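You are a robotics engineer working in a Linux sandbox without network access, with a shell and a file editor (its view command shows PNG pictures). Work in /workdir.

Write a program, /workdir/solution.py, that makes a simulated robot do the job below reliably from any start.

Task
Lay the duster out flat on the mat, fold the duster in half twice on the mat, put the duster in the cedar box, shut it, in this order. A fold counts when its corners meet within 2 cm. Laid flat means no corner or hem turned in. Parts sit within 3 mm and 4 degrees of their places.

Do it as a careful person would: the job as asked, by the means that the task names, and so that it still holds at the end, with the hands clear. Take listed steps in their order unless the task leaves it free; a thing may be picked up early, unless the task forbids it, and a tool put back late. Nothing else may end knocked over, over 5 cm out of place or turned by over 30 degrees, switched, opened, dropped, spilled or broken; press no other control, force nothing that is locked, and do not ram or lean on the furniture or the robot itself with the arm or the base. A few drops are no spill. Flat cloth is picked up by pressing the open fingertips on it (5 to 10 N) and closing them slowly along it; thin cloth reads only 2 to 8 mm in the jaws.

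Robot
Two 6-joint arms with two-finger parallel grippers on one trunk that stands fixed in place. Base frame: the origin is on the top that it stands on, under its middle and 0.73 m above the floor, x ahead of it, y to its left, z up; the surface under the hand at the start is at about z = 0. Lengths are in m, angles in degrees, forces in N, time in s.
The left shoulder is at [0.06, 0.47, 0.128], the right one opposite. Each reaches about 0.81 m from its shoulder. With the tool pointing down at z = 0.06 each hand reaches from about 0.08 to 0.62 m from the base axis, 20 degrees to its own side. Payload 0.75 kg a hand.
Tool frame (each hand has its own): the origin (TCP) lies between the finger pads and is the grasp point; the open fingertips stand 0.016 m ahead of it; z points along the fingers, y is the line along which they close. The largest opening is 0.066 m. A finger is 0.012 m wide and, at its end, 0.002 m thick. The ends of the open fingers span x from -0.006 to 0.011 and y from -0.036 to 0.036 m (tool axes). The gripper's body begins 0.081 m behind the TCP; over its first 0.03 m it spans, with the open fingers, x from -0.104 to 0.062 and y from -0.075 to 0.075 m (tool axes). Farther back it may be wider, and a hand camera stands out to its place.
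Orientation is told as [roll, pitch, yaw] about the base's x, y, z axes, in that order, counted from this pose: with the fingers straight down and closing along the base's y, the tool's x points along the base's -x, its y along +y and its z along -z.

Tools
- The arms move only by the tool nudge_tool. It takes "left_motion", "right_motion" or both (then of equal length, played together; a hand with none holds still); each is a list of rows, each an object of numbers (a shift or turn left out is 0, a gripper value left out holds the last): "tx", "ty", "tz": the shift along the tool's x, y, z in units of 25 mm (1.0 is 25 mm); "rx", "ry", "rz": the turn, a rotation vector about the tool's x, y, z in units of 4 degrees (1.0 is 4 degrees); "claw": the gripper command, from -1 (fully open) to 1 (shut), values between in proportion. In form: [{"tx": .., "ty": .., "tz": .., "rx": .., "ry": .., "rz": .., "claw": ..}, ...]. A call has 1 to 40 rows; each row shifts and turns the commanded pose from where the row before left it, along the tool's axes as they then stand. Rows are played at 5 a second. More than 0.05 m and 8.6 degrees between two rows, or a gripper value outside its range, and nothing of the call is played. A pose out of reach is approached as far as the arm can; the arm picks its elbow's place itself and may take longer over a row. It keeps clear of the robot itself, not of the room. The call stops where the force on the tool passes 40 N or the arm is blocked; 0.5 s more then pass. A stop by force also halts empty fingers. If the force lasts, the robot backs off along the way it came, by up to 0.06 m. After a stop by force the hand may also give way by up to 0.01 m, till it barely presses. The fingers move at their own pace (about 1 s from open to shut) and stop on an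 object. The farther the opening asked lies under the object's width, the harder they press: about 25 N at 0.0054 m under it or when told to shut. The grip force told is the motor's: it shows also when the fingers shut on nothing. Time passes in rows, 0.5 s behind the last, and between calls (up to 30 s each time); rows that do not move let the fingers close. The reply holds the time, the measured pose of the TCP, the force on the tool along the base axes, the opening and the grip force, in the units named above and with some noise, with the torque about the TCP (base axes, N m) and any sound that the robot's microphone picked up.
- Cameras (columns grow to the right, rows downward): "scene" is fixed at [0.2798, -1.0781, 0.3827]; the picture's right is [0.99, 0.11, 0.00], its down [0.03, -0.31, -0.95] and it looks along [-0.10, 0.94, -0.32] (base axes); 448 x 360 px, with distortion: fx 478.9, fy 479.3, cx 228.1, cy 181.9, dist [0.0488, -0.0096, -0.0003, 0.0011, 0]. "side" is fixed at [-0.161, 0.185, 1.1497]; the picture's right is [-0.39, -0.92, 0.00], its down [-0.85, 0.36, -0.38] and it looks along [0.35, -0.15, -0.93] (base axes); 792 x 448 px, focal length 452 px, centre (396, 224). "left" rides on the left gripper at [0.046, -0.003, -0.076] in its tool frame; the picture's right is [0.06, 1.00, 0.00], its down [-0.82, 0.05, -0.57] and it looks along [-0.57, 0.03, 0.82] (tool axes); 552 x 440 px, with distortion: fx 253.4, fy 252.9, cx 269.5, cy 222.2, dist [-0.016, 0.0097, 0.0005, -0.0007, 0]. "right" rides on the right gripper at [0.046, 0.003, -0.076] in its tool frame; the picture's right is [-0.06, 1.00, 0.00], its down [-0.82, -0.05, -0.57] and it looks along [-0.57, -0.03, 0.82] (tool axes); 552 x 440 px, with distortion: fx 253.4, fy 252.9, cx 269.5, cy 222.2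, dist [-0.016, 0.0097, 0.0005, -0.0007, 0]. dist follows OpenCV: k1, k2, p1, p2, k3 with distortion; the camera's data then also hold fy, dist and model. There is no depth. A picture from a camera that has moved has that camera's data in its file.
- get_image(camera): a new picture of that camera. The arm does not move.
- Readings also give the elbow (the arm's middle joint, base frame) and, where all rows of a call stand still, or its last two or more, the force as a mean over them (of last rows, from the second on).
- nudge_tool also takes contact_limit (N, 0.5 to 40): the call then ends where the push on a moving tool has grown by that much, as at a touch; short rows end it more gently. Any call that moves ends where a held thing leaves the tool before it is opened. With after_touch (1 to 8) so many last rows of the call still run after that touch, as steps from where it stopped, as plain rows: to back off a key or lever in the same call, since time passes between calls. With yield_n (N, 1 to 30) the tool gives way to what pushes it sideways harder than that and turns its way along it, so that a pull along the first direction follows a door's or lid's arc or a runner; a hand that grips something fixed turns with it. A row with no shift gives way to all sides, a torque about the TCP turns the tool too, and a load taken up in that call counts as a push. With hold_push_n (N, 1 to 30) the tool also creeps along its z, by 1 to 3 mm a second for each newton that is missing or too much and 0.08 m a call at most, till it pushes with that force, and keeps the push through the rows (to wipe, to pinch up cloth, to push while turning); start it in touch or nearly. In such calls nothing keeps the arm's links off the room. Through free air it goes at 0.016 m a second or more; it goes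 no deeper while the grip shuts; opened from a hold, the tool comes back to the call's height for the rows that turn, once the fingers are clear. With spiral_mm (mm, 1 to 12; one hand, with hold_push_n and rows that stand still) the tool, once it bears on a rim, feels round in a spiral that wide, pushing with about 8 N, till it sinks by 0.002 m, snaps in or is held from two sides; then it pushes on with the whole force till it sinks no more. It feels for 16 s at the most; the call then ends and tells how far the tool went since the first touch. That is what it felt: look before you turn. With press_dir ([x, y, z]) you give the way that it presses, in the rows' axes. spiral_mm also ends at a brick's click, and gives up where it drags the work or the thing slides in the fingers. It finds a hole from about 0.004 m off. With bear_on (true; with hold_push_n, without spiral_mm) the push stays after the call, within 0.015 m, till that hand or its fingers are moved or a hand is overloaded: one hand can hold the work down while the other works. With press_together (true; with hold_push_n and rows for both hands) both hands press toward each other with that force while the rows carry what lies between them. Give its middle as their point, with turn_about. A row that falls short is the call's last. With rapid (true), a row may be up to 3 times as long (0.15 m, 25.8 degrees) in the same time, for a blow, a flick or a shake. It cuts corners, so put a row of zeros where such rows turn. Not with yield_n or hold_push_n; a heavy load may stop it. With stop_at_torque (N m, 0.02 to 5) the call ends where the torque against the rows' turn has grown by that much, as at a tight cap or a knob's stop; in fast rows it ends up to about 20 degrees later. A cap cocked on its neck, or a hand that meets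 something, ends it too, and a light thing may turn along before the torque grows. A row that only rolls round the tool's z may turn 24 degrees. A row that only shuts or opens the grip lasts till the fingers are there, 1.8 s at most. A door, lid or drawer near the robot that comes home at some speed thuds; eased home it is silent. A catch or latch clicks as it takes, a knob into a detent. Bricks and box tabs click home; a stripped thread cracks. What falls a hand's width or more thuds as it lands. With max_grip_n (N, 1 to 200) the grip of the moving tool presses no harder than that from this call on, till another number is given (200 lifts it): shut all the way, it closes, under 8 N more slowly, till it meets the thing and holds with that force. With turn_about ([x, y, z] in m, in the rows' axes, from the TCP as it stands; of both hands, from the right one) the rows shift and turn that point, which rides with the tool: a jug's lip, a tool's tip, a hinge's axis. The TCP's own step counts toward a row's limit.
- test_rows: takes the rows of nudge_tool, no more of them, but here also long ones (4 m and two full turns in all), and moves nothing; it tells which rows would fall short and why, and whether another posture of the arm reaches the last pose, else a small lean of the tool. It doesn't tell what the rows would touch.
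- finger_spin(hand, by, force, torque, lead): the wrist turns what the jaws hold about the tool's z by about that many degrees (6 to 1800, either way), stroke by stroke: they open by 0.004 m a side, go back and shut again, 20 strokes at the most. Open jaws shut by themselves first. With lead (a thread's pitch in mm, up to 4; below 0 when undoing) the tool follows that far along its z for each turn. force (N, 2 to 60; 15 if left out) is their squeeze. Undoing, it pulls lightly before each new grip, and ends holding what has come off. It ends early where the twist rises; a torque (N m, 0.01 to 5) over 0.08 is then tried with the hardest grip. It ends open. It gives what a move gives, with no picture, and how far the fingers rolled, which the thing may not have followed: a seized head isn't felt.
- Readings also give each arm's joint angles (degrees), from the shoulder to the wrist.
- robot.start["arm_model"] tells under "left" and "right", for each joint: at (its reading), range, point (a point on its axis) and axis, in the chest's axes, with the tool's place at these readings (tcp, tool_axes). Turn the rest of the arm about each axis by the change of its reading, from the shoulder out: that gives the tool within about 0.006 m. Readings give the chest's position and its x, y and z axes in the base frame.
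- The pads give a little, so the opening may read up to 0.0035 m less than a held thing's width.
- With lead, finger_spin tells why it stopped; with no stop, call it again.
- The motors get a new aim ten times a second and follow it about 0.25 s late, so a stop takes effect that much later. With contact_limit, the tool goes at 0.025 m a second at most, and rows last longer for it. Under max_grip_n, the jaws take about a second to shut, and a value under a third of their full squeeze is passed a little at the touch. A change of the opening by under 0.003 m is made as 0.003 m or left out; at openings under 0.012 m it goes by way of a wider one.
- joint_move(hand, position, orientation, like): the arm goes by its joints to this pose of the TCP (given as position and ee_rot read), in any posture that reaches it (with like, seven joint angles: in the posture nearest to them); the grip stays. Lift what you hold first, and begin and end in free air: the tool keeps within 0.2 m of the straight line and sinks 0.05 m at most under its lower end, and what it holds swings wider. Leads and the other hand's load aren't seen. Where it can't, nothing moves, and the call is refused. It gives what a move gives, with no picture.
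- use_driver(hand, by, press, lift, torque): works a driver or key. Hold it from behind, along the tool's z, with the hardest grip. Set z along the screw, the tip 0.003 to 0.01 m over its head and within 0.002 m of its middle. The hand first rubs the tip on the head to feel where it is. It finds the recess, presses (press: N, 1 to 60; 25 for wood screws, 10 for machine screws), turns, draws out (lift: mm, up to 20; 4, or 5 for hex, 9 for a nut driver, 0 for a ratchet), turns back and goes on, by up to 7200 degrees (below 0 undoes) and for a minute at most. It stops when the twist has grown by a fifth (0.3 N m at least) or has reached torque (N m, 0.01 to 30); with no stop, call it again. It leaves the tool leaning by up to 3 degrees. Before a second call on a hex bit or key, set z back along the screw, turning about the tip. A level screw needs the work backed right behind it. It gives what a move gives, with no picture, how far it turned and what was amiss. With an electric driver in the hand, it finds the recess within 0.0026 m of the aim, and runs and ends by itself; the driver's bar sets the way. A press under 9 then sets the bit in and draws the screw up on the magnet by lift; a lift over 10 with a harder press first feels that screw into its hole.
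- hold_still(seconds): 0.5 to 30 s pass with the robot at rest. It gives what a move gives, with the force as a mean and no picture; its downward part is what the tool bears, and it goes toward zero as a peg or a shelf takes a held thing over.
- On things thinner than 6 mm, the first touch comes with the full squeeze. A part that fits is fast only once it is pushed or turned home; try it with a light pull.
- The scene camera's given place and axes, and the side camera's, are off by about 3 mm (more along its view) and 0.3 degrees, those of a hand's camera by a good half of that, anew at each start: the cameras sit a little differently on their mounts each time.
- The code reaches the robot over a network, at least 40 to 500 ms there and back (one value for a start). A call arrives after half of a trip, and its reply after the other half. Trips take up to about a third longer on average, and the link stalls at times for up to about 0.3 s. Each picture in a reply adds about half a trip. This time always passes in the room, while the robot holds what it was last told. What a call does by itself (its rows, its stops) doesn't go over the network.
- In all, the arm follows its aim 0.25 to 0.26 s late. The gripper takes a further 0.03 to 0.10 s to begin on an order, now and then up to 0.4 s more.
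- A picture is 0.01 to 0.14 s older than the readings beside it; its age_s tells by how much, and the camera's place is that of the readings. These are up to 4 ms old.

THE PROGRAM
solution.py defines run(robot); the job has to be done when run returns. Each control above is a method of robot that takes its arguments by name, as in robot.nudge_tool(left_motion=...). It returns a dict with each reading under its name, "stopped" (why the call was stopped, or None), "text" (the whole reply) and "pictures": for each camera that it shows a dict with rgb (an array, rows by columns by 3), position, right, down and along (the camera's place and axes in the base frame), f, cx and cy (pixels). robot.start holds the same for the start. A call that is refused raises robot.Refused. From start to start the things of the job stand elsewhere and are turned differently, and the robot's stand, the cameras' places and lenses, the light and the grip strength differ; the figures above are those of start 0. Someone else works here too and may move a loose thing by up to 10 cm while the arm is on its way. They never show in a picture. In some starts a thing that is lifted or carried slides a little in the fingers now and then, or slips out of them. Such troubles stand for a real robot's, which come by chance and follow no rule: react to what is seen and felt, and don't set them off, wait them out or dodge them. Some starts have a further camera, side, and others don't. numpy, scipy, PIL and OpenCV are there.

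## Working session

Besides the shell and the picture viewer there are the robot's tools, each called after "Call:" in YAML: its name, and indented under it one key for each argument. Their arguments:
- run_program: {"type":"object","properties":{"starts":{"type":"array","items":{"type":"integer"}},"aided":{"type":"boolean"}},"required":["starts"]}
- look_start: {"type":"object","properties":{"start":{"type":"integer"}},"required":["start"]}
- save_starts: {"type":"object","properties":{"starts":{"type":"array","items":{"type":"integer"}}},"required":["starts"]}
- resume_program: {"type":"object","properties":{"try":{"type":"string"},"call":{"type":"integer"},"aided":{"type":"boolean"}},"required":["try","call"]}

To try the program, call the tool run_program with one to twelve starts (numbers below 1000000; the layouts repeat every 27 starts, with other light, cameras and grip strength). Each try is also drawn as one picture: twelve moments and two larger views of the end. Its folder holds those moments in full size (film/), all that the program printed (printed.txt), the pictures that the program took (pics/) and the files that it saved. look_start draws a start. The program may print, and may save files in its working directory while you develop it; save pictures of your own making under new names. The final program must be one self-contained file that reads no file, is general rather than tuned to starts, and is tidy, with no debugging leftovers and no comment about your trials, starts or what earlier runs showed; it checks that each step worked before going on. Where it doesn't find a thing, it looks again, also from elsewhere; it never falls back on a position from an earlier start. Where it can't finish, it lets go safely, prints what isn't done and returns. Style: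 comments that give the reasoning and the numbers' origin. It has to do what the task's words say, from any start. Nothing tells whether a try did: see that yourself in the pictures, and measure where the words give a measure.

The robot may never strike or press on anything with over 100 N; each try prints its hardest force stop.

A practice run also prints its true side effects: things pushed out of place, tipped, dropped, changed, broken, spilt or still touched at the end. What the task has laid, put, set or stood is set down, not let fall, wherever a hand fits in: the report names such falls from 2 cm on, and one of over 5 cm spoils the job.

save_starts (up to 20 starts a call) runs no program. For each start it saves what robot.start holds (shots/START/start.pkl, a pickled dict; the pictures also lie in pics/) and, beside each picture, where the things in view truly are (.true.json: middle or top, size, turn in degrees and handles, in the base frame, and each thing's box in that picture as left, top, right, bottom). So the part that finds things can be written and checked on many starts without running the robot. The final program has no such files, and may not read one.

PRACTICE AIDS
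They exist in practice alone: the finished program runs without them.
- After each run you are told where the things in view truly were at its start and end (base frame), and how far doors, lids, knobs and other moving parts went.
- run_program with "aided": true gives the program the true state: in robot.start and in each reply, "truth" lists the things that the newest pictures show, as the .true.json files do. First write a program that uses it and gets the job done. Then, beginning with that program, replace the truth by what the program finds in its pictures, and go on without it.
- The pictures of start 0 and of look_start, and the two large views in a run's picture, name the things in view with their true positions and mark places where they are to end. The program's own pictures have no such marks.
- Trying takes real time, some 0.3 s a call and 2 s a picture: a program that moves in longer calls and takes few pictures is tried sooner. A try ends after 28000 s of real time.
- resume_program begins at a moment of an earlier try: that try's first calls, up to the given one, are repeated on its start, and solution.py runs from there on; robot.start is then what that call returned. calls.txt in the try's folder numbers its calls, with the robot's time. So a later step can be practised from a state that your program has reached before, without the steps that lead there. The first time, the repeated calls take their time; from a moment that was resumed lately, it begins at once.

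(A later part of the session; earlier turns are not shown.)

```bash
cd /workdir && cat src/60_hands.py
```

```text
# ---------------------------------------------------------------- handling cloth

PINCH_PUSH = 7.0    # newtons; within the 5 to 10 that flat cloth calls for


class Grip:
    """Where and how a hand pinches; 'slide' is the way it moves to keep one finger on its spot."""

    def __init__(self, spot, R, slide=(0.0, 0.0), floor=0.0):
        self.spot, self.R, self.slide, self.floor = vec(spot), R, vec(slide), floor

    def pose(self, height):
        return tip_pose(vec(self.spot, self.floor + height), self.R)

    def anchored(self):
        """The same grip, rolled by more than the wrist's error, so that the finger that stays is the lower."""
        return Grip(self.spot, rotation(vec(across(self.slide), 0) * np.radians(3)) @ self.R, self.slide, self.floor)

    def shut(self, bite):
        """The same grip once the fingers have closed."""
        return Grip(self.spot + self.slide * (bite - 0.008) / 2, self.R, self.slide, self.floor)

    def touch_height(self):
        """A leaning finger lands on a corner 8 mm from its middle; the cloth is 1 mm thick."""
        return self.floor + 0.001 + 0.008 * np.sqrt(1 - self.R[2, 2] ** 2)


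def grips_at(arm, spot, closing, slide=(0.0, 0.0), floor=0.0, leans=None):
    """The ways to pinch here along this direction, with the easiest first."""
    facing = bearing(spot - arm.shoulder[:2])
    yaws = sorted((bearing(closing) + 90, bearing(closing) - 90), key=lambda yaw: abs(wrap(yaw - facing)))
    for yaw in yaws:
        for lean in leans or (0, 10, -10, 20, -20, 30, -30, 38):
            grip = Grip(spot, attitude(yaw, lean), slide, floor)
            if all(arm.reaches(grip.pose(z)) for z in (0.0, 0.03)):
                yield grip
                break


def hold(arms, rows):
    return {arm: [(None, None)] * rows for arm in arms}


def approach(rig, poses):
    """The stages that bring hands down to {arm: pose} from 7 cm above."""
    above = {arm: arm.toward(tip_of(pose) + 0.07 * UP, pose[:3, :3]) for arm, pose in poses.items()}
    return rig.route(above) + [poses]


def hover(grips):
    return {arm: grip.pose(0.03) for arm, grip in grips.items()}


def come_to(rig, poses, opening):
    stopped = rig.follow(approach(rig, poses), speed=0.24, opening=opening)
    if stopped:
        raise Trouble(f"a hand was stopped on its way: {stopped}")
    rig.settle(poses, within=0.002, tries=1)


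def touch_down(rig, grips, push):
    """Sets the hovering fingertips on their spots with this force.

    The joints' friction shows in the force, so it is counted from what it reads on the way down.
    """
    def sink(shifts, shares):
        rig.play({arm: [(shifted(arm.aim, shift * share), None) for share in shares] + [(None, None)] * 3
                  for arm, shift in shifts.items()})

    sink({arm: UP * (grip.floor + 0.014 - arm.tip[2]) for arm, grip in grips.items()}, (0.4, 0.8, 1.0))
    # A stretched arm may have bounced back at the end, and then reads less than its 3 N or more.
    idle = {arm: max(arm.force[2], 3.0) for arm in grips}
    sink({arm: vec(0.8 * (grip.spot - arm.tip[:2]), grip.touch_height() - 0.001 - arm.tip[2])
          for arm, grip in grips.items()}, (0.6, 1.0))
    for _ in range(9):
        # The arm gives about 1 mm for 3 N; close to its shoulder it is twice as stiff.
        missing = {arm: push - arm.force[2] + idle[arm] for arm in grips}
        longest = {arm: 0.004 if arm.tip[2] > grip.touch_height() + 0.007 else 0.0016 for arm, grip in grips.items()}
        shifts = {arm: -UP * np.clip(lack / 2500, -0.001, longest[arm]) for arm, lack in missing.items()
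                  if not -5 < lack < 1.5}
        if not shifts:
            break
        sink(shifts, (1.0,))


def pinch(rig, grips, bite):
    """Presses the open fingertips on the cloth and closes them slowly; True if all hands hold."""
    come_to(rig, hover(grips), bite)
    touch_down(rig, grips, PINCH_PUSH)
    aims = {arm: arm.aim for arm in grips}
    # The pleat giving way between the fingers can end a call early, so it may take several.
    for _ in range(5):
        now = min(bite, max(arm.width for arm in grips))
        openings = vec(np.linspace(now, 0, 2 + int(now / 0.005))[1:], 0, 0)
        closed = (bite - np.maximum(openings - 0.003, 0.003)) / 2
        if not rig.play({arm: [(shifted(aims[arm], vec(grip.slide, 0) * way), opening)
                               for way, opening in zip(closed, openings)] for arm, grip in grips.items()}):
            break
    return holding(grips)


def beak(direction, tilt, side):
    """Fingers that point this way, tilted from the vertical, with one of them under the other."""
    return rotation(-vec(across(direction), 0) * np.radians(tilt)) @ attitude(bearing(direction) + side)


def skimming(place, R, opening, height):
    """A beak's pose with its lower fingertip at this height over a place."""
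    return tip_pose(vec(place, height) + R[:, 1] * np.sign(R[2, 1]) * opening / 2, R)


def shut_beak(rig, arm):
    """The upper finger comes down on the lower one, which rises just enough to keep off the mat."""
    pose, wide = arm.aim, arm.width
    downward = -pose[:3, 1] * np.sign(pose[2, 1])
    # The cloth giving way between the fingers can end a call early, so it may take several.
    for _ in range(3):
        openings = vec(np.linspace(min(arm.width, wide), 0, 8)[1:], 0, 0)
        if not rig.play({arm: [(shifted(pose, (downward / 2 + 0.1 * UP) * (wide - now)), now) for now in openings]}):
            break
    return holding([arm])


def scoop(rig, arm, start, end):
    """Brings a hovering beak down to one pose, runs its lower finger to the other and shuts it."""
    rig.move({arm: shifted(arm.aim, start[:3, 3] - arm.pose[:3, 3])}, speed=0.04)
    # The aim stays ahead of the hand by what friction holds it back.  It sinks no further, though:
    # a fingertip that bears on the mat digs in and jumps.
    if rig.move({arm: shifted(end, arm.aim[:3, 3] - start[:3, 3])}, speed=0.035):
        return False
    miss = (end[:3, 3] - arm.pose[:3, 3])[:2]
    if 0.004 < norm(miss) < 0.02:
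        rig.move({arm: shifted(arm.aim, vec(0.8 * miss, 0))}, speed=0.035)
    return shut_beak(rig, arm)


def draw_out(rig, arms):
    """Opens the jaws a little and draws the fingers out of the cloth along their own length."""
    rig.play({arm: [(None, max(arm.width, 0.02))] * 4 for arm in arms})
    rig.move({arm: shifted(arm.aim, -0.05 * arm.aim[:3, 2]) for arm in arms}, speed=0.06)


def holding(arms):
    """Empty jaws read 0 and a pleat of one layer about 2 mm."""
    return all(0.0008 < arm.width < 0.02 for arm in arms)


def at_height(arm, height):
    return arm.toward(vec(tip_of(arm.aim)[:2], height), arm.aim[:3, :3])


def rise(rig, arms, height=0.11):
    low = [arm for arm in arms if arm.tip[2] < height - 0.01]
    if low:
        rig.move({arm: at_height(arm, height) for arm in low}, speed=0.15)


def let_go(rig, arms, lowest=lambda place: 0.015, opening=0.04):
    """Sets down what the hands may hold, opens them and lifts them clear.

    Fingers that still press are eased off first: opening, they would dig in.
    """
    over = {arm: arm.tip[2] - lowest(arm.tip[:2]) for arm in arms}
    off = [arm for arm in arms if arm.tip[2] < 0.007 or (holding([arm]) and over[arm] > 0.015)]
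    if off:
        rig.move({arm: at_height(arm, lowest(arm.tip[:2])) for arm in off})
    shut = [arm for arm in arms if arm.width < opening - 0.005]
    if shut:
        rig.jaws(shut, opening, rows=4)
    rise(rig, arms)


def smooth_and_let_go(rig, grips, bite):
    """Opens the fingers while they press lightly, which irons the pleat out again."""
    rig.move({arm: shifted(arm.aim, UP * (Grip((0, 0), arm.pose[:3, :3]).touch_height() + 0.001 - arm.tip[2]))
              for arm in grips}, speed=0.04)
    openings = vec(0, 0, np.linspace(0.006, bite, int(bite / 0.007)), bite)
    rig.play({arm: [(shifted(arm.aim, vec(-grip.slide, abs(arm.aim[2, 1])) * opening / 2), opening)
                    for opening in openings]
              for arm, grip in grips.items()}, hold_push_n=3.5)
    rise(rig, grips)


def carried(grips, middle, height, turn=0.0, ahead=None):
    """The hands' poses with their pinches moved as one to this middle, and turned about it.

    The hands keep their lean, unless 'ahead' tells how far the fingers are to point forward.  Side
    by side, they then need 0.18 m between their pinches, and splay by what is missing of that.
    """
    before, poses = np.mean([grip.spot for grip in grips.values()], axis=0), {}
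    for arm, grip in grips.items():
        out, R = spin("z", turn)[:2, :2] @ (grip.spot - before), spin("z", turn) @ grip.R
        if ahead is not None:
            yaw, splay = bearing(out * (out @ R[:2, 1])) - 90, max(0.0, 0.09 - norm(out)) / 0.07
            R = rotation(vec(across(unit(out)), 0) * splay) @ attitude(yaw, ahead * heading(yaw)[0])
        poses[arm] = arm.toward(vec(middle + out, height), R)
    return poses


class Lay:
    """A plan: pinch, lift until the cloth hangs free, then lower it along a line so that it trails."""

    def __init__(self, grips, bite, hang, start, end, turn, ahead=None, drop=0.0):
        self.grips, self.bite, self.start, self.end = grips, bite, start, end
        grips = {arm: grip.shut(bite) for arm, grip in grips.items()}
        self.shut = {arm: grip.pose(0.005) for arm, grip in grips.items()}
        self.order = [self.grips]
        if len(grips) == 2 and hands_gap(*self.shut.values()) < HANDS_APART:
            # Where the hands would meet, the right one pinches first and leans out of the way.
            left, right = grips
            away = rotation(vec(across(unit(grips[right].spot - grips[left].spot)), 0) * np.radians(30))
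            grips[right] = Grip(grips[right].spot, away @ grips[right].R, grips[right].slide)
            self.shut[right] = grips[right].pose(0.012)
            self.order = [{arm: self.grips[arm]} for arm in (right, left)]
        self.turned = {arm: Grip(grip.spot, grip.R, spin("z", turn)[:2, :2] @ grip.slide)
                       for arm, grip in grips.items()}
        here = np.mean([grip.spot for grip in grips.values()], axis=0)
        top = hang + 0.025
        clear = min(top, 0.16)
        self.up = [carried(grips, here, 0.06), carried(grips, here, clear)]
        self.up += [carried(grips, here + (start - here) * share, clear + (top - clear) * min(1, 2 * share),
                            turn * share, None if ahead is None or share < 0.5 else 0)
                    for share in (0.2, 0.4, 0.6, 0.8, 1.0)]
        # The way is longer than the drop.  What is to spare drags the hem just after it has
        # touched, so that it points backward before the rest comes down on it.
        top -= drop
        spare = max(0.0, norm(end - start) - top)
        heights = vec(top, top - 0.03, np.linspace(top - 0.06, 0.035, 4), 0.012)
        ways = top - heights + spare * vec(0, 0.2 + 0.2 * (drop > 0), 0.7, 0.8, 0.9, 1.0, 1.0)
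        self.down = [carried(grips, start + (end - start) * share, height, turn, ahead and ahead * share ** 2)
                     for share, height in zip(ways / ways[-1], heights)]

    def stages(self, rig):
        stages = []
        for grips in self.order:
            stages += approach(rig, hover(grips)) + [{arm: grip.pose(-0.003) for arm, grip in grips.items()},
                                                     {arm: self.shut[arm] for arm in grips}]
        return stages + self.up + self.down

    def take(self, rig):
        *first, last = self.order
        for grips in first:
            if not pinch(rig, grips, self.bite) or rig.move({arm: self.shut[arm] for arm in grips}):
                return False
        return pinch(rig, last, self.bite) and holding(self.grips)

    def carry(self, rig, speed=0.12):
        """True if the cloth stayed in all hands until it lay."""
        if rig.follow(self.up, speed=min(speed, 0.16)) or not holding(self.grips):
            return False
        if speed < 0.24:
            rig.play(hold(self.grips, 3))       # the swing dies down
            return not rig.follow(self.down, speed=speed) and holding(self.grips)
        # A stretched arm hangs up to 2 cm low, and a hem that still lay on the mat would be rolled under.
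        rig.play({arm: [(shifted(arm.aim, UP * (pose[2, 3] - arm.pose[2, 3]) * share), None) for share in (0.5, 1, 1)]
                  for arm, pose in self.up[-1].items()})
        return not (rig.follow(self.down[1:-1], speed=speed, rapid=True) or rig.follow(self.down[-1:], speed=0.1))


class Wipe:
    """A plan: drag shut fingertips over the cloth; strokes are {arm: (grip, shift)}."""

    def __init__(self, strokes):
        self.grips = {arm: grip for arm, (grip, _) in strokes.items()}
        self.shifts = {arm: vec(shift, 0) for arm, (_, shift) in strokes.items()}

    def stages(self, rig):
        return approach(rig, hover(self.grips)) + [
            {arm: shifted(grip.pose(0.005), share * self.shifts[arm]) for arm, grip in self.grips.items()}
            for share in (0, 1)]

    def carry(self, rig):
        come_to(rig, hover(self.grips), 0.0)
        touch_down(rig, self.grips, 3.5)
        shares = vec(0, np.linspace(0, 1, int(max(map(norm, self.shifts.values())) / 0.006) + 2))
        rig.play({arm: [(shifted(arm.aim, shift * share), None) for share in shares]
                  for arm, shift in self.shifts.items()}, hold_push_n=3.5)
        rise(rig, self.grips)


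class Iron:
    """A plan: shut fingertips land inside a curled corner and open until the outer one stands on its tip.

    That turns the corner out, but a curl has set into the cloth and would rise again.  So the
    fingers then close a little: the hump between them bends the cloth the other way.
    """

    BACK = 0.018    # how far they close; a tighter hump would set as well

    def __init__(self, arm, grip, opening):
        self.arm, self.grip, self.opening = arm, grip, opening
        self.grips, self.outward = {arm: grip.anchored()}, vec(-grip.slide, 0)

    def stages(self, rig):
        opened = shifted(self.grip.pose(0.005), self.outward * self.opening / 2)
        return approach(rig, hover(self.grips)) + [{self.arm: opened}]

    def carry(self, rig):
        arm = self.arm
        come_to(rig, hover(self.grips), 0.0)
        touch_down(rig, self.grips, 3.5)
        rig.play({arm: [(shifted(arm.aim, self.outward * opening / 2), opening)
                        for opening in vec(0, np.linspace(0.006, self.opening, 7), self.opening)]}, hold_push_n=4)
        # Rolled back and 2 mm lower, the outer finger bears as hard as the inner one.
        level = self.grip.R @ self.grips[arm].R.T @ arm.aim[:3, :3]
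        rig.move({arm: pose_of(arm.aim[:3, 3] - 0.002 * UP, level)}, speed=0.03)
        rig.play({arm: [(shifted(arm.aim, -self.outward * way / 2), self.opening - way)
                        for way in self.BACK * vec(np.linspace(0, 1, 5), 1, 1)]})
        rise(rig, [arm])


def clears(stages, wooden):
    """Whether the hands keep over the height of the box wherever it may stand."""
    hand = np.vstack([HAND, [(0, y, TIP_AHEAD) for y in (-0.02, 0.02)]])
    points = np.vstack([placed(hand, pose) for stage in stages for pose in stage.values()])
    return not np.any(wooden(points[:, :2]) & (points[:, 2] < BOX_RIM + 0.006))


def first_feasible(rig, makers, wooden=None):
    """The first plan that the arms can carry out; each maker builds one or raises Trouble."""
    for make in makers:
        try:
            plan = make()
            stages = plan.stages(rig)
        except Trouble:
            continue
        if (wooden is None or clears(stages, wooden)) and rig.allows(stages):
            return plan
    return None
```

```bash
cd /workdir && cat src/20_arm.py src/10_base.py
```

```text
# ---------------------------------------------------------------- the arms

# Spread of an arm's errors: six joint offsets (rad), then the shift of its foot, the shift of
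# its camera on the mount (m) and the camera's turn (rad).  The sizes are those of the data sheet:
# some millimetres and 2 to 6 degrees at the tool, mostly from the light wrist joints.
ERROR_SPREAD = vec(np.radians([0.5, 0.5, 0.5, 2.5, 2.5, 3.5]), [0.006] * 3, [0.002] * 3,
                   np.radians([0.2] * 3))

# A hand as three boxes in its tool's axes: the fingers' rail, the bracket with the camera, the wrist.
# The robot's own check of its rows leaves the bracket out, so two hands are kept apart here.
HAND_PARTS = np.array([[(-0.05, -0.076, -0.105), (0.03, 0.076, -0.075)],
                       [(-0.124, -0.025, -0.145), (0.062, 0.025, -0.085)],
                       [(-0.05, -0.04, -0.2), (0.05, 0.04, -0.1)]])
HAND = np.vstack([list(itertools.product(*np.linspace(low, high, 5).T)) for low, high in HAND_PARTS])
HANDS_APART = 0.012


def placed(points, T):
    return points @ T[:3, :3].T + T[:3, 3]


def hands_gap(A, B):
    points = np.vstack([placed(HAND, inverse(A) @ B), placed(HAND, inverse(B) @ A)])[:, None]
    outside = np.maximum(np.maximum(HAND_PARTS[:, 0] - points, points - HAND_PARTS[:, 1]), 0)
    return np.linalg.norm(outside, axis=2).min()


class Arm:
    """One arm: its readings, its kinematics and its calibration.

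    Poses are true ones, in the frame that the mat's grid fixes, unless they are called 'read'.
    """

    def __init__(self, name, start):
        model = start["arm_model"][name]
        chest = pose_of(start["chest position"], np.array(start["chest axes"]).T)
        self.name = name
        self.joints = [i for i, axis in enumerate(model["axis"]) if any(axis)]
        self.axes = [unit(chest[:3, :3] @ model["axis"][i]) for i in self.joints]
        self.points = [(chest @ vec(model["point"][i], 1))[:3] for i in self.joints]
        self.rest_angles = np.radians(model["at"])[self.joints]
        self.limits = np.radians(model["range"])[self.joints]
        left, _, right = np.linalg.svd(np.array(model["tool_axes"]).T)
        self.rest_pose = chest @ pose_of(model["tcp"], left @ right)
        self.shoulder = self.points[1]
        self.errors = np.zeros(len(ERROR_SPREAD))
        self.update(start)
        self.forget_command()
        self.view = self.grey = None        # its camera's last picture, and the mat's colour in it

    def update(self, reply):
        roll, pitch, yaw = reply[self.name + "_ee_rot"]
        R = spin("z", yaw) @ spin("y", pitch) @ spin("x", roll) @ FINGERS_DOWN
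        self.read_pose = pose_of(reply[self.name + "_position"], R)
        self.angles = np.radians(reply[self.name + "_joint angles"])[self.joints]
        self.width, self.squeeze = reply[self.name + "_width"], reply[self.name + "_finger_force"]
        self.force = vec(reply.get(self.name + "_mean force", reply[self.name + "_ft_force"]))

    def forget_command(self):
        """After a stop or a regulated push the robot goes on from where the tool is."""
        self.command, self.command_angles = self.read_pose, self.angles

    def chain(self, angles):
        """The tool's pose at these joint angles, and the Jacobian there."""
        T, axes, points = np.eye(4), [], []
        for axis, point, change in zip(self.axes, self.points, angles - self.rest_angles):
            axes.append(T[:3, :3] @ axis)
            points.append(T[:3, :3] @ point + T[:3, 3])
            R = rotation(axis * change)
            T = T @ pose_of(point - R @ point, R)
        T = T @ self.rest_pose
        return T, np.hstack([np.cross(axes, T[:3, 3] - points), axes]).T

    def pose_at(self, angles, errors=None):
        errors = self.errors if errors is None else errors
        return shifted(self.chain(angles + errors[:6])[0], errors[6:9])

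    def correction(self, angles, errors=None):
        """What turns a read pose at these joint readings into the true one."""
        return self.pose_at(angles, errors) @ inverse(self.chain(angles)[0])

    def camera_pose(self, angles, told, errors=None):
        errors = self.errors if errors is None else errors
        return self.correction(angles, errors) @ told @ pose_of(errors[9:12], rotation(errors[12:]))

    @property
    def pose(self):
        return self.correction(self.angles) @ self.read_pose

    @property
    def aim(self):
        return self.correction(self.command_angles) @ self.command

    @property
    def tip(self):
        return tip_of(self.pose)

    def solve(self, pose, near=None, margin=2.0):
        """Joint readings that truly give this pose, or None if it is out of reach."""
        goal = shifted(pose, -self.errors[6:9])
        if near is None:
            near = self.posture_toward(pose)
        angles = near + self.errors[:6]
        for _ in range(40):
            T, J = self.chain(angles)
            miss = vec(goal[:3, 3] - T[:3, 3], rotvec_of(goal[:3, :3] @ T[:3, :3].T))
            if norm(miss) < 2e-5:
                angles = angles - self.errors[:6]
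                room = np.minimum(angles - self.limits[:, 0], self.limits[:, 1] - angles)
                # A nearly straight elbow can neither feel nor hold a height.
                bent = angles[2] > np.radians(15 + margin)
                return angles if bent and room.min() > np.radians(margin) else None
            step = np.linalg.solve(J.T @ J + 1e-6 * np.eye(6), J.T @ miss)
            angles = angles + step * min(1.0, 0.4 / np.abs(step).max())
        return None

    def posture_toward(self, pose):
        """An elbow-up posture that faces this pose, as a first guess for solve."""
        facing = bearing(pose[:3, 3] - self.shoulder)
        roll = wrap(bearing(pose[:3, 1]) - 90 - facing)
        sense = np.sign(self.axes[0][2])
        return np.radians([sense * facing, 15, 90, 0, 75, -sense * roll])

    def reaches(self, pose, margin=6.0):
        return self.solve(pose, margin=margin) is not None

    def toward(self, point, R):
        """The fingertips at this point, leaning outward from R as far as the reach calls for."""
        axis = -vec(across(unit((point - self.shoulder)[:2])), 0)
        for lean in range(0, 58, 3):
            pose = tip_pose(point, rotation(axis * np.radians(lean)) @ R)
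            if self.reaches(pose):
                return pose
        raise Trouble(f"the {self.name} arm does not reach {np.round(point, 3)}")

    def rows(self, track):
        """Rows for a list of (pose, opening), and the command that they leave."""
        rows, command, angles = [], self.command, self.command_angles
        for pose, opening in track:
            solved = None if pose is None else self.solve(pose, angles, margin=-10.0)
            angles = angles if solved is None else solved
            goal = command if pose is None else inverse(self.correction(angles)) @ pose
            step = inverse(command) @ goal
            amounts = vec(step[:3, 3] / 0.025, np.degrees(rotvec_of(step[:3, :3])) / 4)
            rows.append(dict(zip(("tx", "ty", "tz", "rx", "ry", "rz"), amounts.round(5).tolist())))
            if opening is not None:
                rows[-1]["claw"] = float(np.clip(1 - 2 * opening / FULL_OPENING, -1, 1))
            command = goal
        return rows, command, angles


class Rig:
    """Both arms and the cameras."""

    ROWS_PER_SECOND = 5
    MOST_ROWS = 40

    def __init__(self, robot):
        self.robot, self.time = robot, 0.0
        self.left, self.right = Arm("left", robot.start), Arm("right", robot.start)
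        self.arms = (self.left, self.right)
        for arm in self.arms:
            self.look(arm)

    def other(self, arm):
        return self.left if arm is self.right else self.right

    def play(self, tracks, **options):
        """Plays {arm: [(pose or None, opening or None), ...]}; tells why it stopped, or None."""
        count = max(len(track) for track in tracks.values())
        tracks = {arm: track + [(None, None)] * (count - len(track)) for arm, track in tracks.items()}
        for first in range(0, count, self.MOST_ROWS):
            plans = {arm: arm.rows(track[first:first + self.MOST_ROWS]) for arm, track in tracks.items()}
            motions = {arm.name + "_motion": plan[0] for arm, plan in plans.items()}
            try:
                reply = self.robot.nudge_tool(**motions, **options)
            except self.robot.Refused as refusal:
                raise Trouble(f"a move was refused: {refusal}")
            self.time = reply["t"]
            for arm in self.arms:
                arm.update(reply)
            # Near the mast the robot may hold a hand back by a few millimetres, which cloth forgives.
            short = [float(way) + 0.001 * float(turn)
                     for way, turn in re.findall(r"short by ([\d.]+) m and ([\d.]+) degrees", reply["text"])]
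            stopped = reply["stopped"] or ("out of reach" if max(short, default=0) > 0.011 else None)
            for arm, (_, command, angles) in plans.items():
                arm.command, arm.command_angles = command, angles
                if stopped or short or "hold_push_n" in options:
                    arm.forget_command()
            if stopped:
                return stopped
        return None

    def move(self, ways, speed=0.18, opening=None, **options):
        """Moves {arm: pose or list of poses} in step along straight lines, easing in and out."""
        ways = {arm: [arm.aim] + (way if isinstance(way, list) else [way]) for arm, way in ways.items()}
        # 38 degrees a second stays under the 8.6 degrees that a plain row may turn.
        times, turn_rate = [0.0], np.radians(76 if options.get("rapid") else 38)
        for leg in range(len(next(iter(ways.values()))) - 1):
            steps = [inverse(way[leg]) @ way[leg + 1] for way in ways.values()]
            needs = [max(norm(step[:3, 3]) / speed, norm(rotvec_of(step[:3, :3])) / turn_rate) for step in steps]
            times.append(times[-1] + max(1e-4, *needs))
        count = int(np.ceil(times[-1] * self.ROWS_PER_SECOND + 1.5))
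        pace = np.minimum(1, np.minimum(np.arange(count) + 1, count - np.arange(count)) / 2)
        moments = np.cumsum(pace) / pace.sum() * times[-1]
        places = np.interp(moments, times, np.arange(len(times)))
        legs = np.minimum(places.astype(int), len(times) - 2)
        tracks = {arm: [(between(way[leg], way[leg + 1], place - leg), opening)
                        for leg, place in zip(legs, places)] for arm, way in ways.items()}
        return self.play(tracks, **options)

    @staticmethod
    def ways(stages):
        """Each arm's poses in a list of {arm: pose}; an arm that a stage leaves out waits."""
        ways = {arm: [arm.aim] for stage in stages for arm in stage}
        for stage in stages:
            for arm, way in ways.items():
                way.append(stage.get(arm, way[-1]))
        return {arm: way[1:] for arm, way in ways.items()}

    def follow(self, stages, **options):
        return self.move(self.ways(stages), **options)

    def route(self, goals):
        """Stages to {arm: pose} along straight lines in the joints, which never wind a wrist up."""
        ends = {arm: arm.solve(pose) for arm, pose in goals.items()}
        if any(end is None for end in ends.values()):
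            raise Trouble("a pose is out of reach")
        return [{arm: arm.pose_at(arm.command_angles + (end - arm.command_angles) * share)
                 for arm, end in ends.items()} for share in (0.25, 0.5, 0.75)] + [goals]

    def travel(self, goals, opening=FULL_OPENING):
        """Takes empty hands through free air."""
        stopped = self.follow(self.route(goals), speed=0.24, opening=opening)
        if stopped:
            raise Trouble(f"a hand was stopped on its way: {stopped}")

    def allows(self, stages):
        """Whether the arms get through a list of {arm: pose} without meeting the robot itself."""
        if not all(arm.reaches(pose, margin=1.0) for stage in stages for arm, pose in stage.items()):
            return False
        pair = {arm: arm.aim for arm in self.arms}
        for stage in stages:
            before, pair = pair, {**pair, **stage}
            for share in (0.5, 1.0):
                if hands_gap(*(between(before[arm], pair[arm], share) for arm in self.arms)) < HANDS_APART:
                    return False
        motions = {arm.name + "_motion": arm.rows([(pose, None) for pose in way])[0]
                   for arm, way in self.ways(stages).items()}
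        try:
            return "short" not in self.robot.test_rows(**motions)["text"]
        except self.robot.Refused:
            return False

    def settle(self, goals, within=0.0015, tries=3):
        """Friction leaves the soft joints short of their aim: aims past it by what is missing."""
        for _ in range(tries):
            misses = {arm: (goal[:3, 3] - arm.pose[:3, 3], goal[:3, :3] @ arm.pose[:3, :3].T)
                      for arm, goal in goals.items()}
            if max(norm(shift) for shift, _ in misses.values()) > 0.025:
                raise Trouble("a hand is held back from its place")
            tracks = {arm: [(pose_of(arm.aim[:3, 3] + shift, turn @ arm.aim[:3, :3]), None), (None, None)]
                      for arm, (shift, turn) in misses.items()
                      if max(norm(shift), 0.2 * norm(rotvec_of(turn))) > within}
            if not tracks:
                return
            self.play(tracks)

    def sink_toward(self, arm, goal, heights):
        """Comes down over a pose in steps, and puts right on each what the last one missed.

        A joint that turns back loses some millimetres to friction, so the hand never stops sinking.
        """
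        for height in heights:
            miss = goal[:3, 3] + UP * height - arm.pose[:3, 3]
            turn = goal[:3, :3] @ arm.pose[:3, :3].T
            aim = pose_of(arm.aim[:3, 3] + vec(miss[:2], min(miss[2], -0.001)), turn @ arm.aim[:3, :3])
            if self.play({arm: [(between(arm.aim, aim, 0.6), None), (aim, None)] + [(None, None)] * 3}):
                return

    def jaws(self, arms, opening, rows=2, **options):
        return self.play({arm: [(None, opening)] * rows for arm in arms}, **options)

    def look(self, arm):
        picture = self.robot.get_image(camera=arm.name)["pictures"][arm.name]
        arm.view = View(picture, arm)
        return arm.view
import itertools
import re

import cv2
import numpy as np
from scipy import ndimage
from scipy.optimize import least_squares

# ---------------------------------------------------------------- geometry

UP = np.array([0.0, 0.0, 1.0])
FINGERS_DOWN = np.diag([-1.0, 1.0, -1.0])   # the tool's axes at roll = pitch = yaw = 0
TIP_AHEAD = 0.016                           # fingertips ahead of the TCP
FULL_OPENING = 0.066


class Trouble(Exception):
    """A step cannot be carried out as planned."""


def vec(*parts):
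    return np.hstack(parts).astype(float)


def norm(v):
    return float(np.linalg.norm(v))


def unit(v):
    return np.asarray(v, float) / max(norm(v), 1e-12)


def heading(degrees):
    return vec(np.cos(np.radians(degrees)), np.sin(np.radians(degrees)))


def bearing(v):
    return float(np.degrees(np.arctan2(v[1], v[0])))


def across(v):
    """The level vector a quarter turn to the left of v."""
    return vec(-v[1], v[0])


def wrap(angle, period=360.0):
    return (angle + period / 2) % period - period / 2


def rotation(rotvec):
    return cv2.Rodrigues(np.asarray(rotvec, float))[0]


def rotvec_of(R):
    axis = 0.5 * vec(R[2, 1] - R[1, 2], R[0, 2] - R[2, 0], R[1, 0] - R[0, 1])
    cosine = (np.trace(R) - 1) / 2
    if cosine < -0.99:
        return cv2.Rodrigues(np.ascontiguousarray(R))[0].ravel()
    return unit(axis) * np.arctan2(norm(axis), cosine)


def spin(axis, degrees):
    return rotation(np.eye(3)["xyz".index(axis)] * np.radians(degrees))


def pose_of(position, R):
    T = np.eye(4)
    T[:3, :3], T[:3, 3] = R, position
    return T


def inverse(T):
    return pose_of(-T[:3, :3].T @ T[:3, 3], T[:3, :3].T)


def shifted(T, by):
    return pose_of(T[:3, 3] + by, T[:3, :3])


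def between(A, B, share):
    turn = rotvec_of(A[:3, :3].T @ B[:3, :3])
    return pose_of(A[:3, 3] + share * (B[:3, 3] - A[:3, 3]), A[:3, :3] @ rotation(share * turn))


def attitude(yaw, lean=0.0):
    """Fingers down, closing across the yaw, leaning toward the yaw: both tips stay level."""
    return spin("z", yaw) @ spin("y", -lean) @ FINGERS_DOWN


def tip_pose(point, R):
    """The TCP's pose that puts the fingertips at this point."""
    return pose_of(point - TIP_AHEAD * R[:, 2], R)


def tip_of(T):
    return T[:3, 3] + TIP_AHEAD * T[:3, 2]
```

```bash
cd /workdir && cat src/50_cloth.py src/70_flat.py
```

```text
# ---------------------------------------------------------------- seeing the duster

SIDE = 0.27     # the duster's edge
# Its outline along x and y: flat, folded once and folded twice.
SQUARE, STRIP, PACKET = (SIDE, SIDE), (SIDE, SIDE / 2), (SIDE / 2, SIDE / 2)
ORANGE = 0.55   # what hues() gives halfway across its edge


def behind_fingers(points, camera, tool):
    """Which of these points the open fingers hide from their own hand's camera."""
    eye = (inverse(tool) @ camera)[:3, 3]
    rays = (points - camera[:3, 3]) @ tool[:3, :3]
    share = (np.sign(rays[..., 1]) * FULL_OPENING / 2 - eye[1]) / (rays[..., 1] + 1e-9)
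    x, back = eye[0] + share * rays[..., 0], TIP_AHEAD - eye[2] - share * rays[..., 2]
    # A finger's inner face is a triangle that widens toward the palm; 4 mm are added all round.
    return (back > -0.004) & (x < 0.013 + 0.32 * back) & ((x > -0.005 - 0.2 * back) | (back > 0.06))


def sight_quality(points, view, camera, tool):
    """How steeply a hand's camera looks down on these points; 0 where it does not see them."""
    pixels = view.project(points, camera)
    inside = np.all((pixels > 3) & (pixels < np.array(view.rgb.shape[1::-1]) - 4), axis=-1)
    steep = (camera[2, 3] - points[..., 2]) / np.linalg.norm(points - camera[:3, 3], axis=-1)
    return np.where(inside & (steep > 0.6) & ~behind_fingers(points, camera, tool), steep, 0)


def hues(view):
    """Two images: how orange each pixel is, and whether it is too vivid to be cedar.

    With the mat taken as grey, the log of red over blue is 1.4 on the duster, and still 1.1 where
    its red is overexposed.  Green over blue tells it from the wood, but for the box's dim walls.
    """
    red, green, blue = np.moveaxis((view.rgb + 3) / view.arm.grey, 2, 0)
    bright = (red - blue > 0.8) | (view.rgb[..., 0] > 245)
    return np.log(red / blue), (np.log(green / blue) > 0.58) & bright


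def corner_shift(view, planned, outward):
    """How far from its planned place this picture shows a corner that lies on the mat; None if it does not."""
    chart = Chart(planned, 0.14, 0.001)
    cloth = chart.draw(view, (hues(view)[0] > ORANGE) & (view.rgb[..., 0] > 0.4 * view.arm.grey[0]), 0.002) > 0.5
    shifts = chart.places[grow(shrink(cloth, 1), 1)] - planned
    shift = shifts[np.argmax(shifts @ outward)] if len(shifts) else None
    return shift if shift is not None and norm(shift) < 0.06 else None


class Outline:
    """The duster as seen from above, put together from several pictures."""

    CELL = 0.002

    def __init__(self, middle, height, wooden):
        self.chart, self.height = Chart(middle, 1.0, self.CELL), height
        self.points = np.dstack([self.chart.places, np.full(self.chart.places.shape[:2], height)])
        self.wooden = wooden(self.chart.places)
        self.quality = np.zeros(self.wooden.shape)
        self.orange = np.zeros(self.wooden.shape, bool)
        self.mask, self.views = None, []

    def add(self, view):
        """Takes over the cells that this picture shows more steeply than those before it."""
        quality = sight_quality(self.points, view, view.pose, view.tool)
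        orange, vivid = (self.chart.draw(view, image, self.height) for image in hues(view))
        orange = np.where(self.wooden, vivid > 0.5, orange > ORANGE)
        self.orange = np.where(quality > self.quality, orange, self.orange)
        self.quality = np.maximum(quality, self.quality)
        self.views.append(view)
        cloth = grow(shrink(self.orange, 1), 1)
        # Parts that a finger cuts apart in the picture still belong together.
        labels, count = ndimage.label(cloth | (grow(cloth, 20) & (self.quality == 0)))
        sizes = np.bincount(labels[cloth], minlength=count + 1)
        big_enough = sizes.max() * self.CELL ** 2 > 0.03 * SIDE ** 2
        self.mask = ndimage.binary_fill_holes(cloth & (labels == sizes.argmax())) if big_enough else None

    def unseen(self):
        """Points that may be cloth and have not been in a picture."""
        blank = (self.quality == 0) & ~self.mask
        return self.points[blank & grow(blank & grow(self.mask, 2), 20)]

    def close(self):
        """Traces the rim in steps of 2 mm, anticlockwise."""
        contours = cv2.findContours(self.mask.astype(np.uint8), cv2.RETR_EXTERNAL, cv2.CHAIN_APPROX_NONE)[0]
        rim = self.chart.places[tuple(max(contours, key=len)[:, 0, ::-1].T)]
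        rim = ndimage.gaussian_filter1d(rim, 0.8, axis=0, mode="wrap")
        if cv2.contourArea(rim.astype(np.float32), oriented=True) < 0:
            rim = rim[::-1]
        rim = np.vstack([rim, rim[:1]])
        way = np.r_[0, np.cumsum(np.linalg.norm(np.diff(rim, axis=0), axis=1))]
        steps = np.arange(0, way[-1], self.CELL)
        self.rim = np.stack([np.interp(steps, way, rim[:, axis]) for axis in (0, 1)], 1)
        self.middle = self.chart.places[self.mask].mean(0)
        self.openness = self.mask.sum() * self.CELL ** 2 / SIDE ** 2
        self.depth = ndimage.distance_transform_edt(self.mask) * self.CELL
        return self

    def inside(self, places):
        """How far these places lie inside the rim."""
        return self.chart.at(self.depth, np.asarray(places, float))

    def angles(self, length):
        """The inner angle at each point of the rim, between chords of this length."""
        ahead, behind = (np.roll(self.rim, by * round(length / self.CELL), 0) - self.rim for by in (-1, 1))
        return np.degrees(np.angle((behind @ [1, 1j]) / (ahead @ [1, 1j]))) % 360

    def corners(self):
        """The indices of the rim's outward corners."""
        angles = (self.angles(0.012) + self.angles(0.026)) / 2
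        sharpest = angles == ndimage.minimum_filter1d(angles, 17, mode="wrap")
        return np.flatnonzero(sharpest & (angles < 150))

    def stretch_of_rim(self, first, last):
        return self.rim[(first + np.arange((last - first) % len(self.rim) + 1)) % len(self.rim)]

    def hems(self):
        """Straight runs of the rim that may be whole hems, as (doubt, first index, last index)."""
        corners, found = self.corners(), []
        # A clean corner is square both close up and farther in; a pleated one is a narrow tail.
        skew = (np.abs(self.angles(0.026) - 90) + np.abs(self.angles(0.06) - 90)) / 2
        for first in corners:
            for last in corners:
                run = self.stretch_of_rim(first, last)
                length = norm(run[-1] - run[0])
                if not 0.6 * SIDE < length < 1.08 * SIDE or len(run) * self.CELL > 1.15 * length:
                    continue
                bow = np.abs((run - run[0]) @ across(unit(run[-1] - run[0]))).max()
                # A run that goes round a further corner may pass from one layer's hem to another's.
                passed = np.count_nonzero((corners - first - 1) % len(self.rim) < len(run) - 2)
                doubt = abs(length - SIDE) / 0.025 + bow / 0.015 + skew[[first, last]].sum() / 45 + 2.5 * passed
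                found.append((float(doubt), first, last))
        return sorted(found)


class Quad:
    """Four straight sides fitted to an outline; its corners run anticlockwise from the near right."""

    def __init__(self, outline):
        self.outline, rim = outline, outline.rim
        corners = cv2.boxPoints(cv2.minAreaRect((rim * 1000).astype(np.float32))).astype(float) / 1000
        corners = np.array(sorted(corners, key=lambda corner: bearing(corner - corners.mean(0))))
        for reach in (0.02, 0.012, 0.006, 0.004):
            normals, offsets = [], []
            for start, end in zip(corners, np.roll(corners, -1, 0)):
                inward = across(unit(end - start))
                share, off = (rim - start) @ (end - start) / norm(end - start) ** 2, (rim - start) @ inward
                near = (np.abs(share - 0.5) < 0.42) & (np.abs(off) < reach)
                slope, offset = np.polyfit(share[near], off[near], 1) if near.sum() > 15 else (0, 0)
                normals.append(across(unit(end - start + slope * inward)))
                offsets.append(normals[-1] @ (start + offset * inward))
            corners = np.array([np.linalg.lstsq([normals[i - 1], normals[i]], [offsets[i - 1], offsets[i]],
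                                                rcond=None)[0] for i in range(4)])
        self.corners, self.middle = corners, corners.mean(0)
        self.sides = np.linalg.norm(np.roll(corners, -1, 0) - corners, axis=1)
        self.diagonals = np.linalg.norm(corners[2:] - corners[:2], axis=1)
        # How far the cloth falls short of each corner, and how far its rim strays from the sides.
        self.blunt = np.linalg.norm(rim[:, None] - corners, axis=2).min(0)
        self.stray = np.abs((rim @ np.array(normals).T - offsets).min(1)).max()

    def at(self, ahead, left):
        """The point at these shares (0 to 1) of the way from the near side and from the right one."""
        return vec((1 - ahead) * (1 - left), ahead * (1 - left), ahead * left, (1 - ahead) * left) @ self.corners

    def stands_up(self, index):
        """Whether this corner is 1 cm or more off the mat: its tip then shifts with each picture's slant."""
        corner, height = self.corners[index], self.outline.height
        outward = unit(corner - self.middle)
        chart, tips, slants = Chart(corner - 0.01 * outward, 0.07, 0.001), [], []
        points = np.pad(chart.places[10:-10:10, 10:-10:10], ((0, 0), (0, 0), (0, 1)))
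        for view in self.outline.views:
            places = chart.places[grow(shrink(chart.draw(view, hues(view)[0], height) > ORANGE, 1), 1)]
            if len(places) and sight_quality(points, view, view.pose, view.tool).min() > 0:
                tips.append(places[places @ outward > (places @ outward).max() - 0.0015].mean(0))
                slants.append((tips[-1] - view.pose[:2, 3]) / view.pose[2, 3])
        if len(tips) < 2:
            return False
        tips, slants = (np.array(rows) - np.mean(rows, axis=0) for rows in (tips, slants))
        # This comes out 2 mm short, and no corner of a cloth that lies at its full size is 3 cm up.
        return 0.008 < height + np.sum(tips * slants) / np.sum(slants ** 2) < 0.03

    def stagger(self):
        """How far the top layer's corner lies inside the near right one, where the outline cannot show it.

        A hem shades the layer under it, and so shows as a step of 4 % or more in the green.
        """
        corner, height = self.corners[0], self.outline.height
        view = max(self.outline.views, key=lambda view: sight_quality(vec(corner, height), view, view.pose, view.tool))
        sides = [unit(self.corners[index] - corner) for index in (1, 3)]
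        insets, ways, found = np.arange(-0.002, 0.03, 0.0005), np.arange(0.03, 0.075, 0.002), []
        lines = insets[:, None, None] + np.outer(np.linspace(-0.2, 0.2, 21), ways - 0.015)
        for along, inward in (sides, sides[::-1]):
            points = vec(corner, height) + ways[:, None] * vec(along, 0) + lines[..., None] * vec(inward, 0)
            green = np.nan_to_num(sample(np.log(view.rgb[..., 1] + 3), view.project(points)))
            steps = np.quantile(green[5:] - green[:-5], 0.25, axis=2).max(1)
            hems = (steps == ndimage.maximum_filter1d(steps, 9)) & (steps > 0.04)
            found.append(max(((insets[5:] + insets[:-5]) / 2)[hems], default=0.0))
        return norm(found)

    def is_open(self):
        """Whether the cloth lies at its full size, whatever its corners do."""
        return self.sides.min() > SIDE - 0.016 and self.blunt.max() < 0.05

    def is_rippled(self):
        """Whether all corners are out, so that only ripples can keep the cloth from its shape."""
        return self.sides.min() > SIDE - 0.025 and self.blunt.max() < 0.0095 and self.stray < 0.011

    def is_flat(self):
        """A corner or hem that is turned in costs 13 mm or more: the cloth bends no tighter."""
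        return (self.sides.min() > SIDE - 0.01 and self.diagonals.min() > np.sqrt(2) * SIDE - 0.016
                and self.blunt.max() < 0.009 and self.stray < 0.009)

    def is_folded(self, shape, arched=False):
        """Whether all layers lie on one oblong; corners 2 cm apart would add 1 cm or more to it.

        A half that lies askew also makes the outline taper and blunts it.  An arch in the cloth
        shortens its sides and bends them.  A packet's corners also lie about 12 mm apart in height,
        which leaves 16 mm on the level.
        """
        excess = self.sides - np.tile(shape, 2)
        short, long, taper, blunt, stray = ((0.035, 0.0125, 0.035, 0.013, 0.0098) if arched else
                                            (0.011, 0.0105, 0.013, 0.0095, 0.008) if shape == PACKET else
                                            (0.014, 0.012, 0.026, 0.012, 0.01))
        return (-short < excess.min() and excess.max() < long and abs(excess[0] - excess[2]) < taper
                and self.blunt.max() < blunt and self.stray < stray and (shape != PACKET or self.stagger() < 0.016))
# ---------------------------------------------------------------- plans for laying the duster out

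# Where two pinches lie close together, the hands get past each other by leaning in opposite ways.
LEAN_PAIRS = ((None, None), ((25,), (-25,)), ((25,), (25,)), ((-25,), (25,)), ((35,), (35,)), ((35,), (-25,)))
MOST_TURN = 115     # of a cloth that hangs from both hands; beyond it the arms would cross


def corner_spot(outline, index, inset, aside=0.0):
    """A spot this far inside a corner of the rim, and the direction that leads in."""
    corner = outline.rim[index]
    near = outline.chart.places[outline.mask]
    inward = unit(near[np.linalg.norm(near - corner, axis=1) < 0.07].mean(0) - corner)
    return corner + inset * inward + aside * across(inward), inward


def one_handed(arm, spot, inward, place, floor=0.0):
    """Plans that hang the cloth from one pinch and draw it across the mat from left to right."""
    start, end = place + vec(0.06, 0.2), place + vec(0.05, -0.08 if side_of(arm) > 0 else -0.21)
    for turn in (wrap(90 - bearing(inward)), 0.0):
        for grip in grips_at(arm, spot, across(inward), floor=floor):
            yield lambda: Lay({arm: grip}, 0.05, 0.35, start, end, turn)


def lays_by_a_corner(rig, outline, place, skew):
    """One hand hangs the cloth by a corner: the corner across from it then trails."""
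    angles = outline.angles(0.07)
    corners = sorted(outline.corners(), key=lambda i: angles[i] + 300 * norm(outline.rim[i] - place))
    for spot, inward in [corner_spot(outline, i, 0.042) for i in corners] + [(outline.middle, vec(0, -1))]:
        for arm in sorted(rig.arms, key=lambda arm: norm(spot - arm.shoulder[:2])):
            yield from one_handed(arm, spot, heading(bearing(inward) + skew), place)


def lays_from_anywhere(rig, outline, place, chance):
    """Where the corners give no hold, any spot well inside the rim will stir the heap."""
    spots = outline.chart.places[outline.depth > min(0.03, 0.8 * outline.depth.max())]
    for spot in chance.choice(spots, 6):
        for arm in sorted(rig.arms, key=lambda arm: norm(spot - arm.shoulder[:2])):
            yield from one_handed(arm, spot, heading(chance.uniform(0, 180)), place)


def two_handed(rig, ends, place, hang, bite, outward=True, trailing=None):
    """Plans for two pinches given as (spot, closing, slide), laid away from the robot or toward it.

    The cloth is to end on the side of the pinches that 'trailing' points to now, or on either.
    """
    options = [(wrap(90 - bearing(left[0] - right[0])), left, right) for left, right in (ends, ends[::-1])]
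    for turn, left, right in sorted(options, key=lambda option: abs(option[0])):
        if abs(turn) > MOST_TURN or (trailing is not None and (heading(bearing(trailing) + turn)[0] < 0) != outward):
            continue
        # Toward the robot the lay ends close to the mast, so the hands lean away from it.
        for short, leans in itertools.product((0.0, 0.015, 0.03), LEAN_PAIRS):
            start, end = (place + vec(x, 0) for x in ((-0.08 + short, 0.2 - short) if outward
                                                      else (0.24, 0.005 - SIDE / 2 + short)))
            ahead = None if trailing is None else 0 if outward else -18
            for grips in itertools.product(*(grips_at(arm, *spot, leans=lean)
                                             for arm, spot, lean in zip(rig.arms, (left, right), leans))):
                yield lambda: Lay(dict(zip(rig.arms, grips)), bite, hang, start, end, turn, ahead)


def lays_by_a_hem(rig, outline, place, first, last, outward, flip, deep):
    """Both hands take a hem by its ends and close along it; with 'flip' they lay it the other side up.

    Right at the edge a pinch takes all layers.  A deep one, farther in, takes the uppermost alone.
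    """
    run = outline.stretch_of_rim(first, last)
    along = unit(run[-1] - run[0])
    bite, insets, ends = 0.036 if deep else 0.044, (0.026, 0.02) if deep else (0.012, 0.016), []
    for points, way in ((run, along), (run[::-1], -along)):
        # Both fingertips have to land on the cloth, also where the corner is pointed.
        for steps, inset in itertools.product(range(20 if deep else 14, 32), insets):
            skew = wrap(bearing(points[steps + 11] - points[steps - 11]) - bearing(way))
            closing = heading(bearing(way) + np.clip(skew, -10, 10))
            spot = points[steps] + inset * across(along)
            if outline.inside([spot + closing * bite / 2, spot - closing * bite / 2]).min() > 0.0055:
                break
        ends.append((spot, closing, way * (not deep)))
    return two_handed(rig, ends, place, 0.245, bite, outward, across(-along if flip else along))


def lays_by_both_ends(rig, outline, place, skew):
    """Both hands take the points farthest apart, which leaves the two other corners hanging.

    One pinch sits beside the line between them, so that those corners do not cover each other.
    """
    gaps = np.linalg.norm(outline.rim[:, None] - outline.rim, axis=2)
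    tips = sorted(np.unravel_index(gaps.argmax(), gaps.shape), key=lambda i: outline.angles(0.05)[i])
    along = unit(outline.rim[tips[1]] - outline.rim[tips[0]])
    narrow = corner_spot(outline, tips[0], 0.04)[0]
    for aside in (0.028, -0.028, 0.018, -0.018, 0.0):
        broad = corner_spot(outline, tips[1], 0.035 + abs(aside), aside)[0]
        if outline.inside([broad + across(along) * side for side in (0.022, -0.022)]).min() > 0.004:
            break
    ends = [(spot, heading(bearing(along) + 90 + skew), (0, 0)) for spot in (narrow, broad)]
    return two_handed(rig, ends, place, 0.225, 0.05)


def wipes(rig, strokes):
    """Plans for two strokes given as (spot, shift); if it can, the left hand takes the one nearer to it."""
    def ways(arm, spot, shift, closing):
        farthest = max((spot, spot + shift), key=lambda place: norm(place - arm.shoulder[:2]))
        return [(arm, (Grip(spot, grip.R), shift)) for grip in grips_at(arm, farthest, closing)]

    pair = sorted(strokes, key=lambda stroke: norm(stroke[0] - rig.left.shoulder[:2]))
    for order, closing in itertools.product((pair, pair[::-1]), (vec(0, 1), vec(1, 1), vec(1, -1), vec(1, 0))):
        for both in itertools.product(*(ways(arm, *stroke, closing) for arm, stroke in zip(rig.arms, order))):
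            yield lambda: Wipe(dict(both))


def slides(rig, quad, shift):
    """Both hands draw the open cloth along by the side that leads, which also smooths it."""
    lead = np.argmax((quad.corners + np.roll(quad.corners, -1, 0)) @ shift)
    first, last = quad.corners[lead], quad.corners[(lead + 1) % 4]
    along = unit(last - first)
    shift = shift + 0.007 * unit(shift)     # the soft joints give that much before the cloth moves
    # They part by what ripples have taken from that side's length.
    apart = along * max(0.0, SIDE - norm(last - first)) / 2
    return wipes(rig, [(first + 0.04 * along + 0.035 * across(along), shift - apart),
                       (last - 0.04 * along + 0.035 * across(along), shift + apart)])


def irons(rig, quad, index):
    """A corner that has curled over onto the cloth stays so when the cloth hangs: it is ironed outward."""
    corner = quad.corners[index]
    inward = unit(quad.middle - corner)
    # The curl's tip lies twice as far in as its bend, and the fingers land 14 mm beyond it.
    way = np.clip(0.014 + 2 * quad.blunt[index], 0.058, FULL_OPENING + 0.006)
    for arm in sorted(rig.arms, key=lambda arm: norm(corner - arm.shoulder[:2])):
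        for leans in (None, (20,), (-20,)):
            for grip in grips_at(arm, corner + way * inward, inward, inward, leans=leans):
                yield lambda: Iron(arm, grip, way - 0.006)
```

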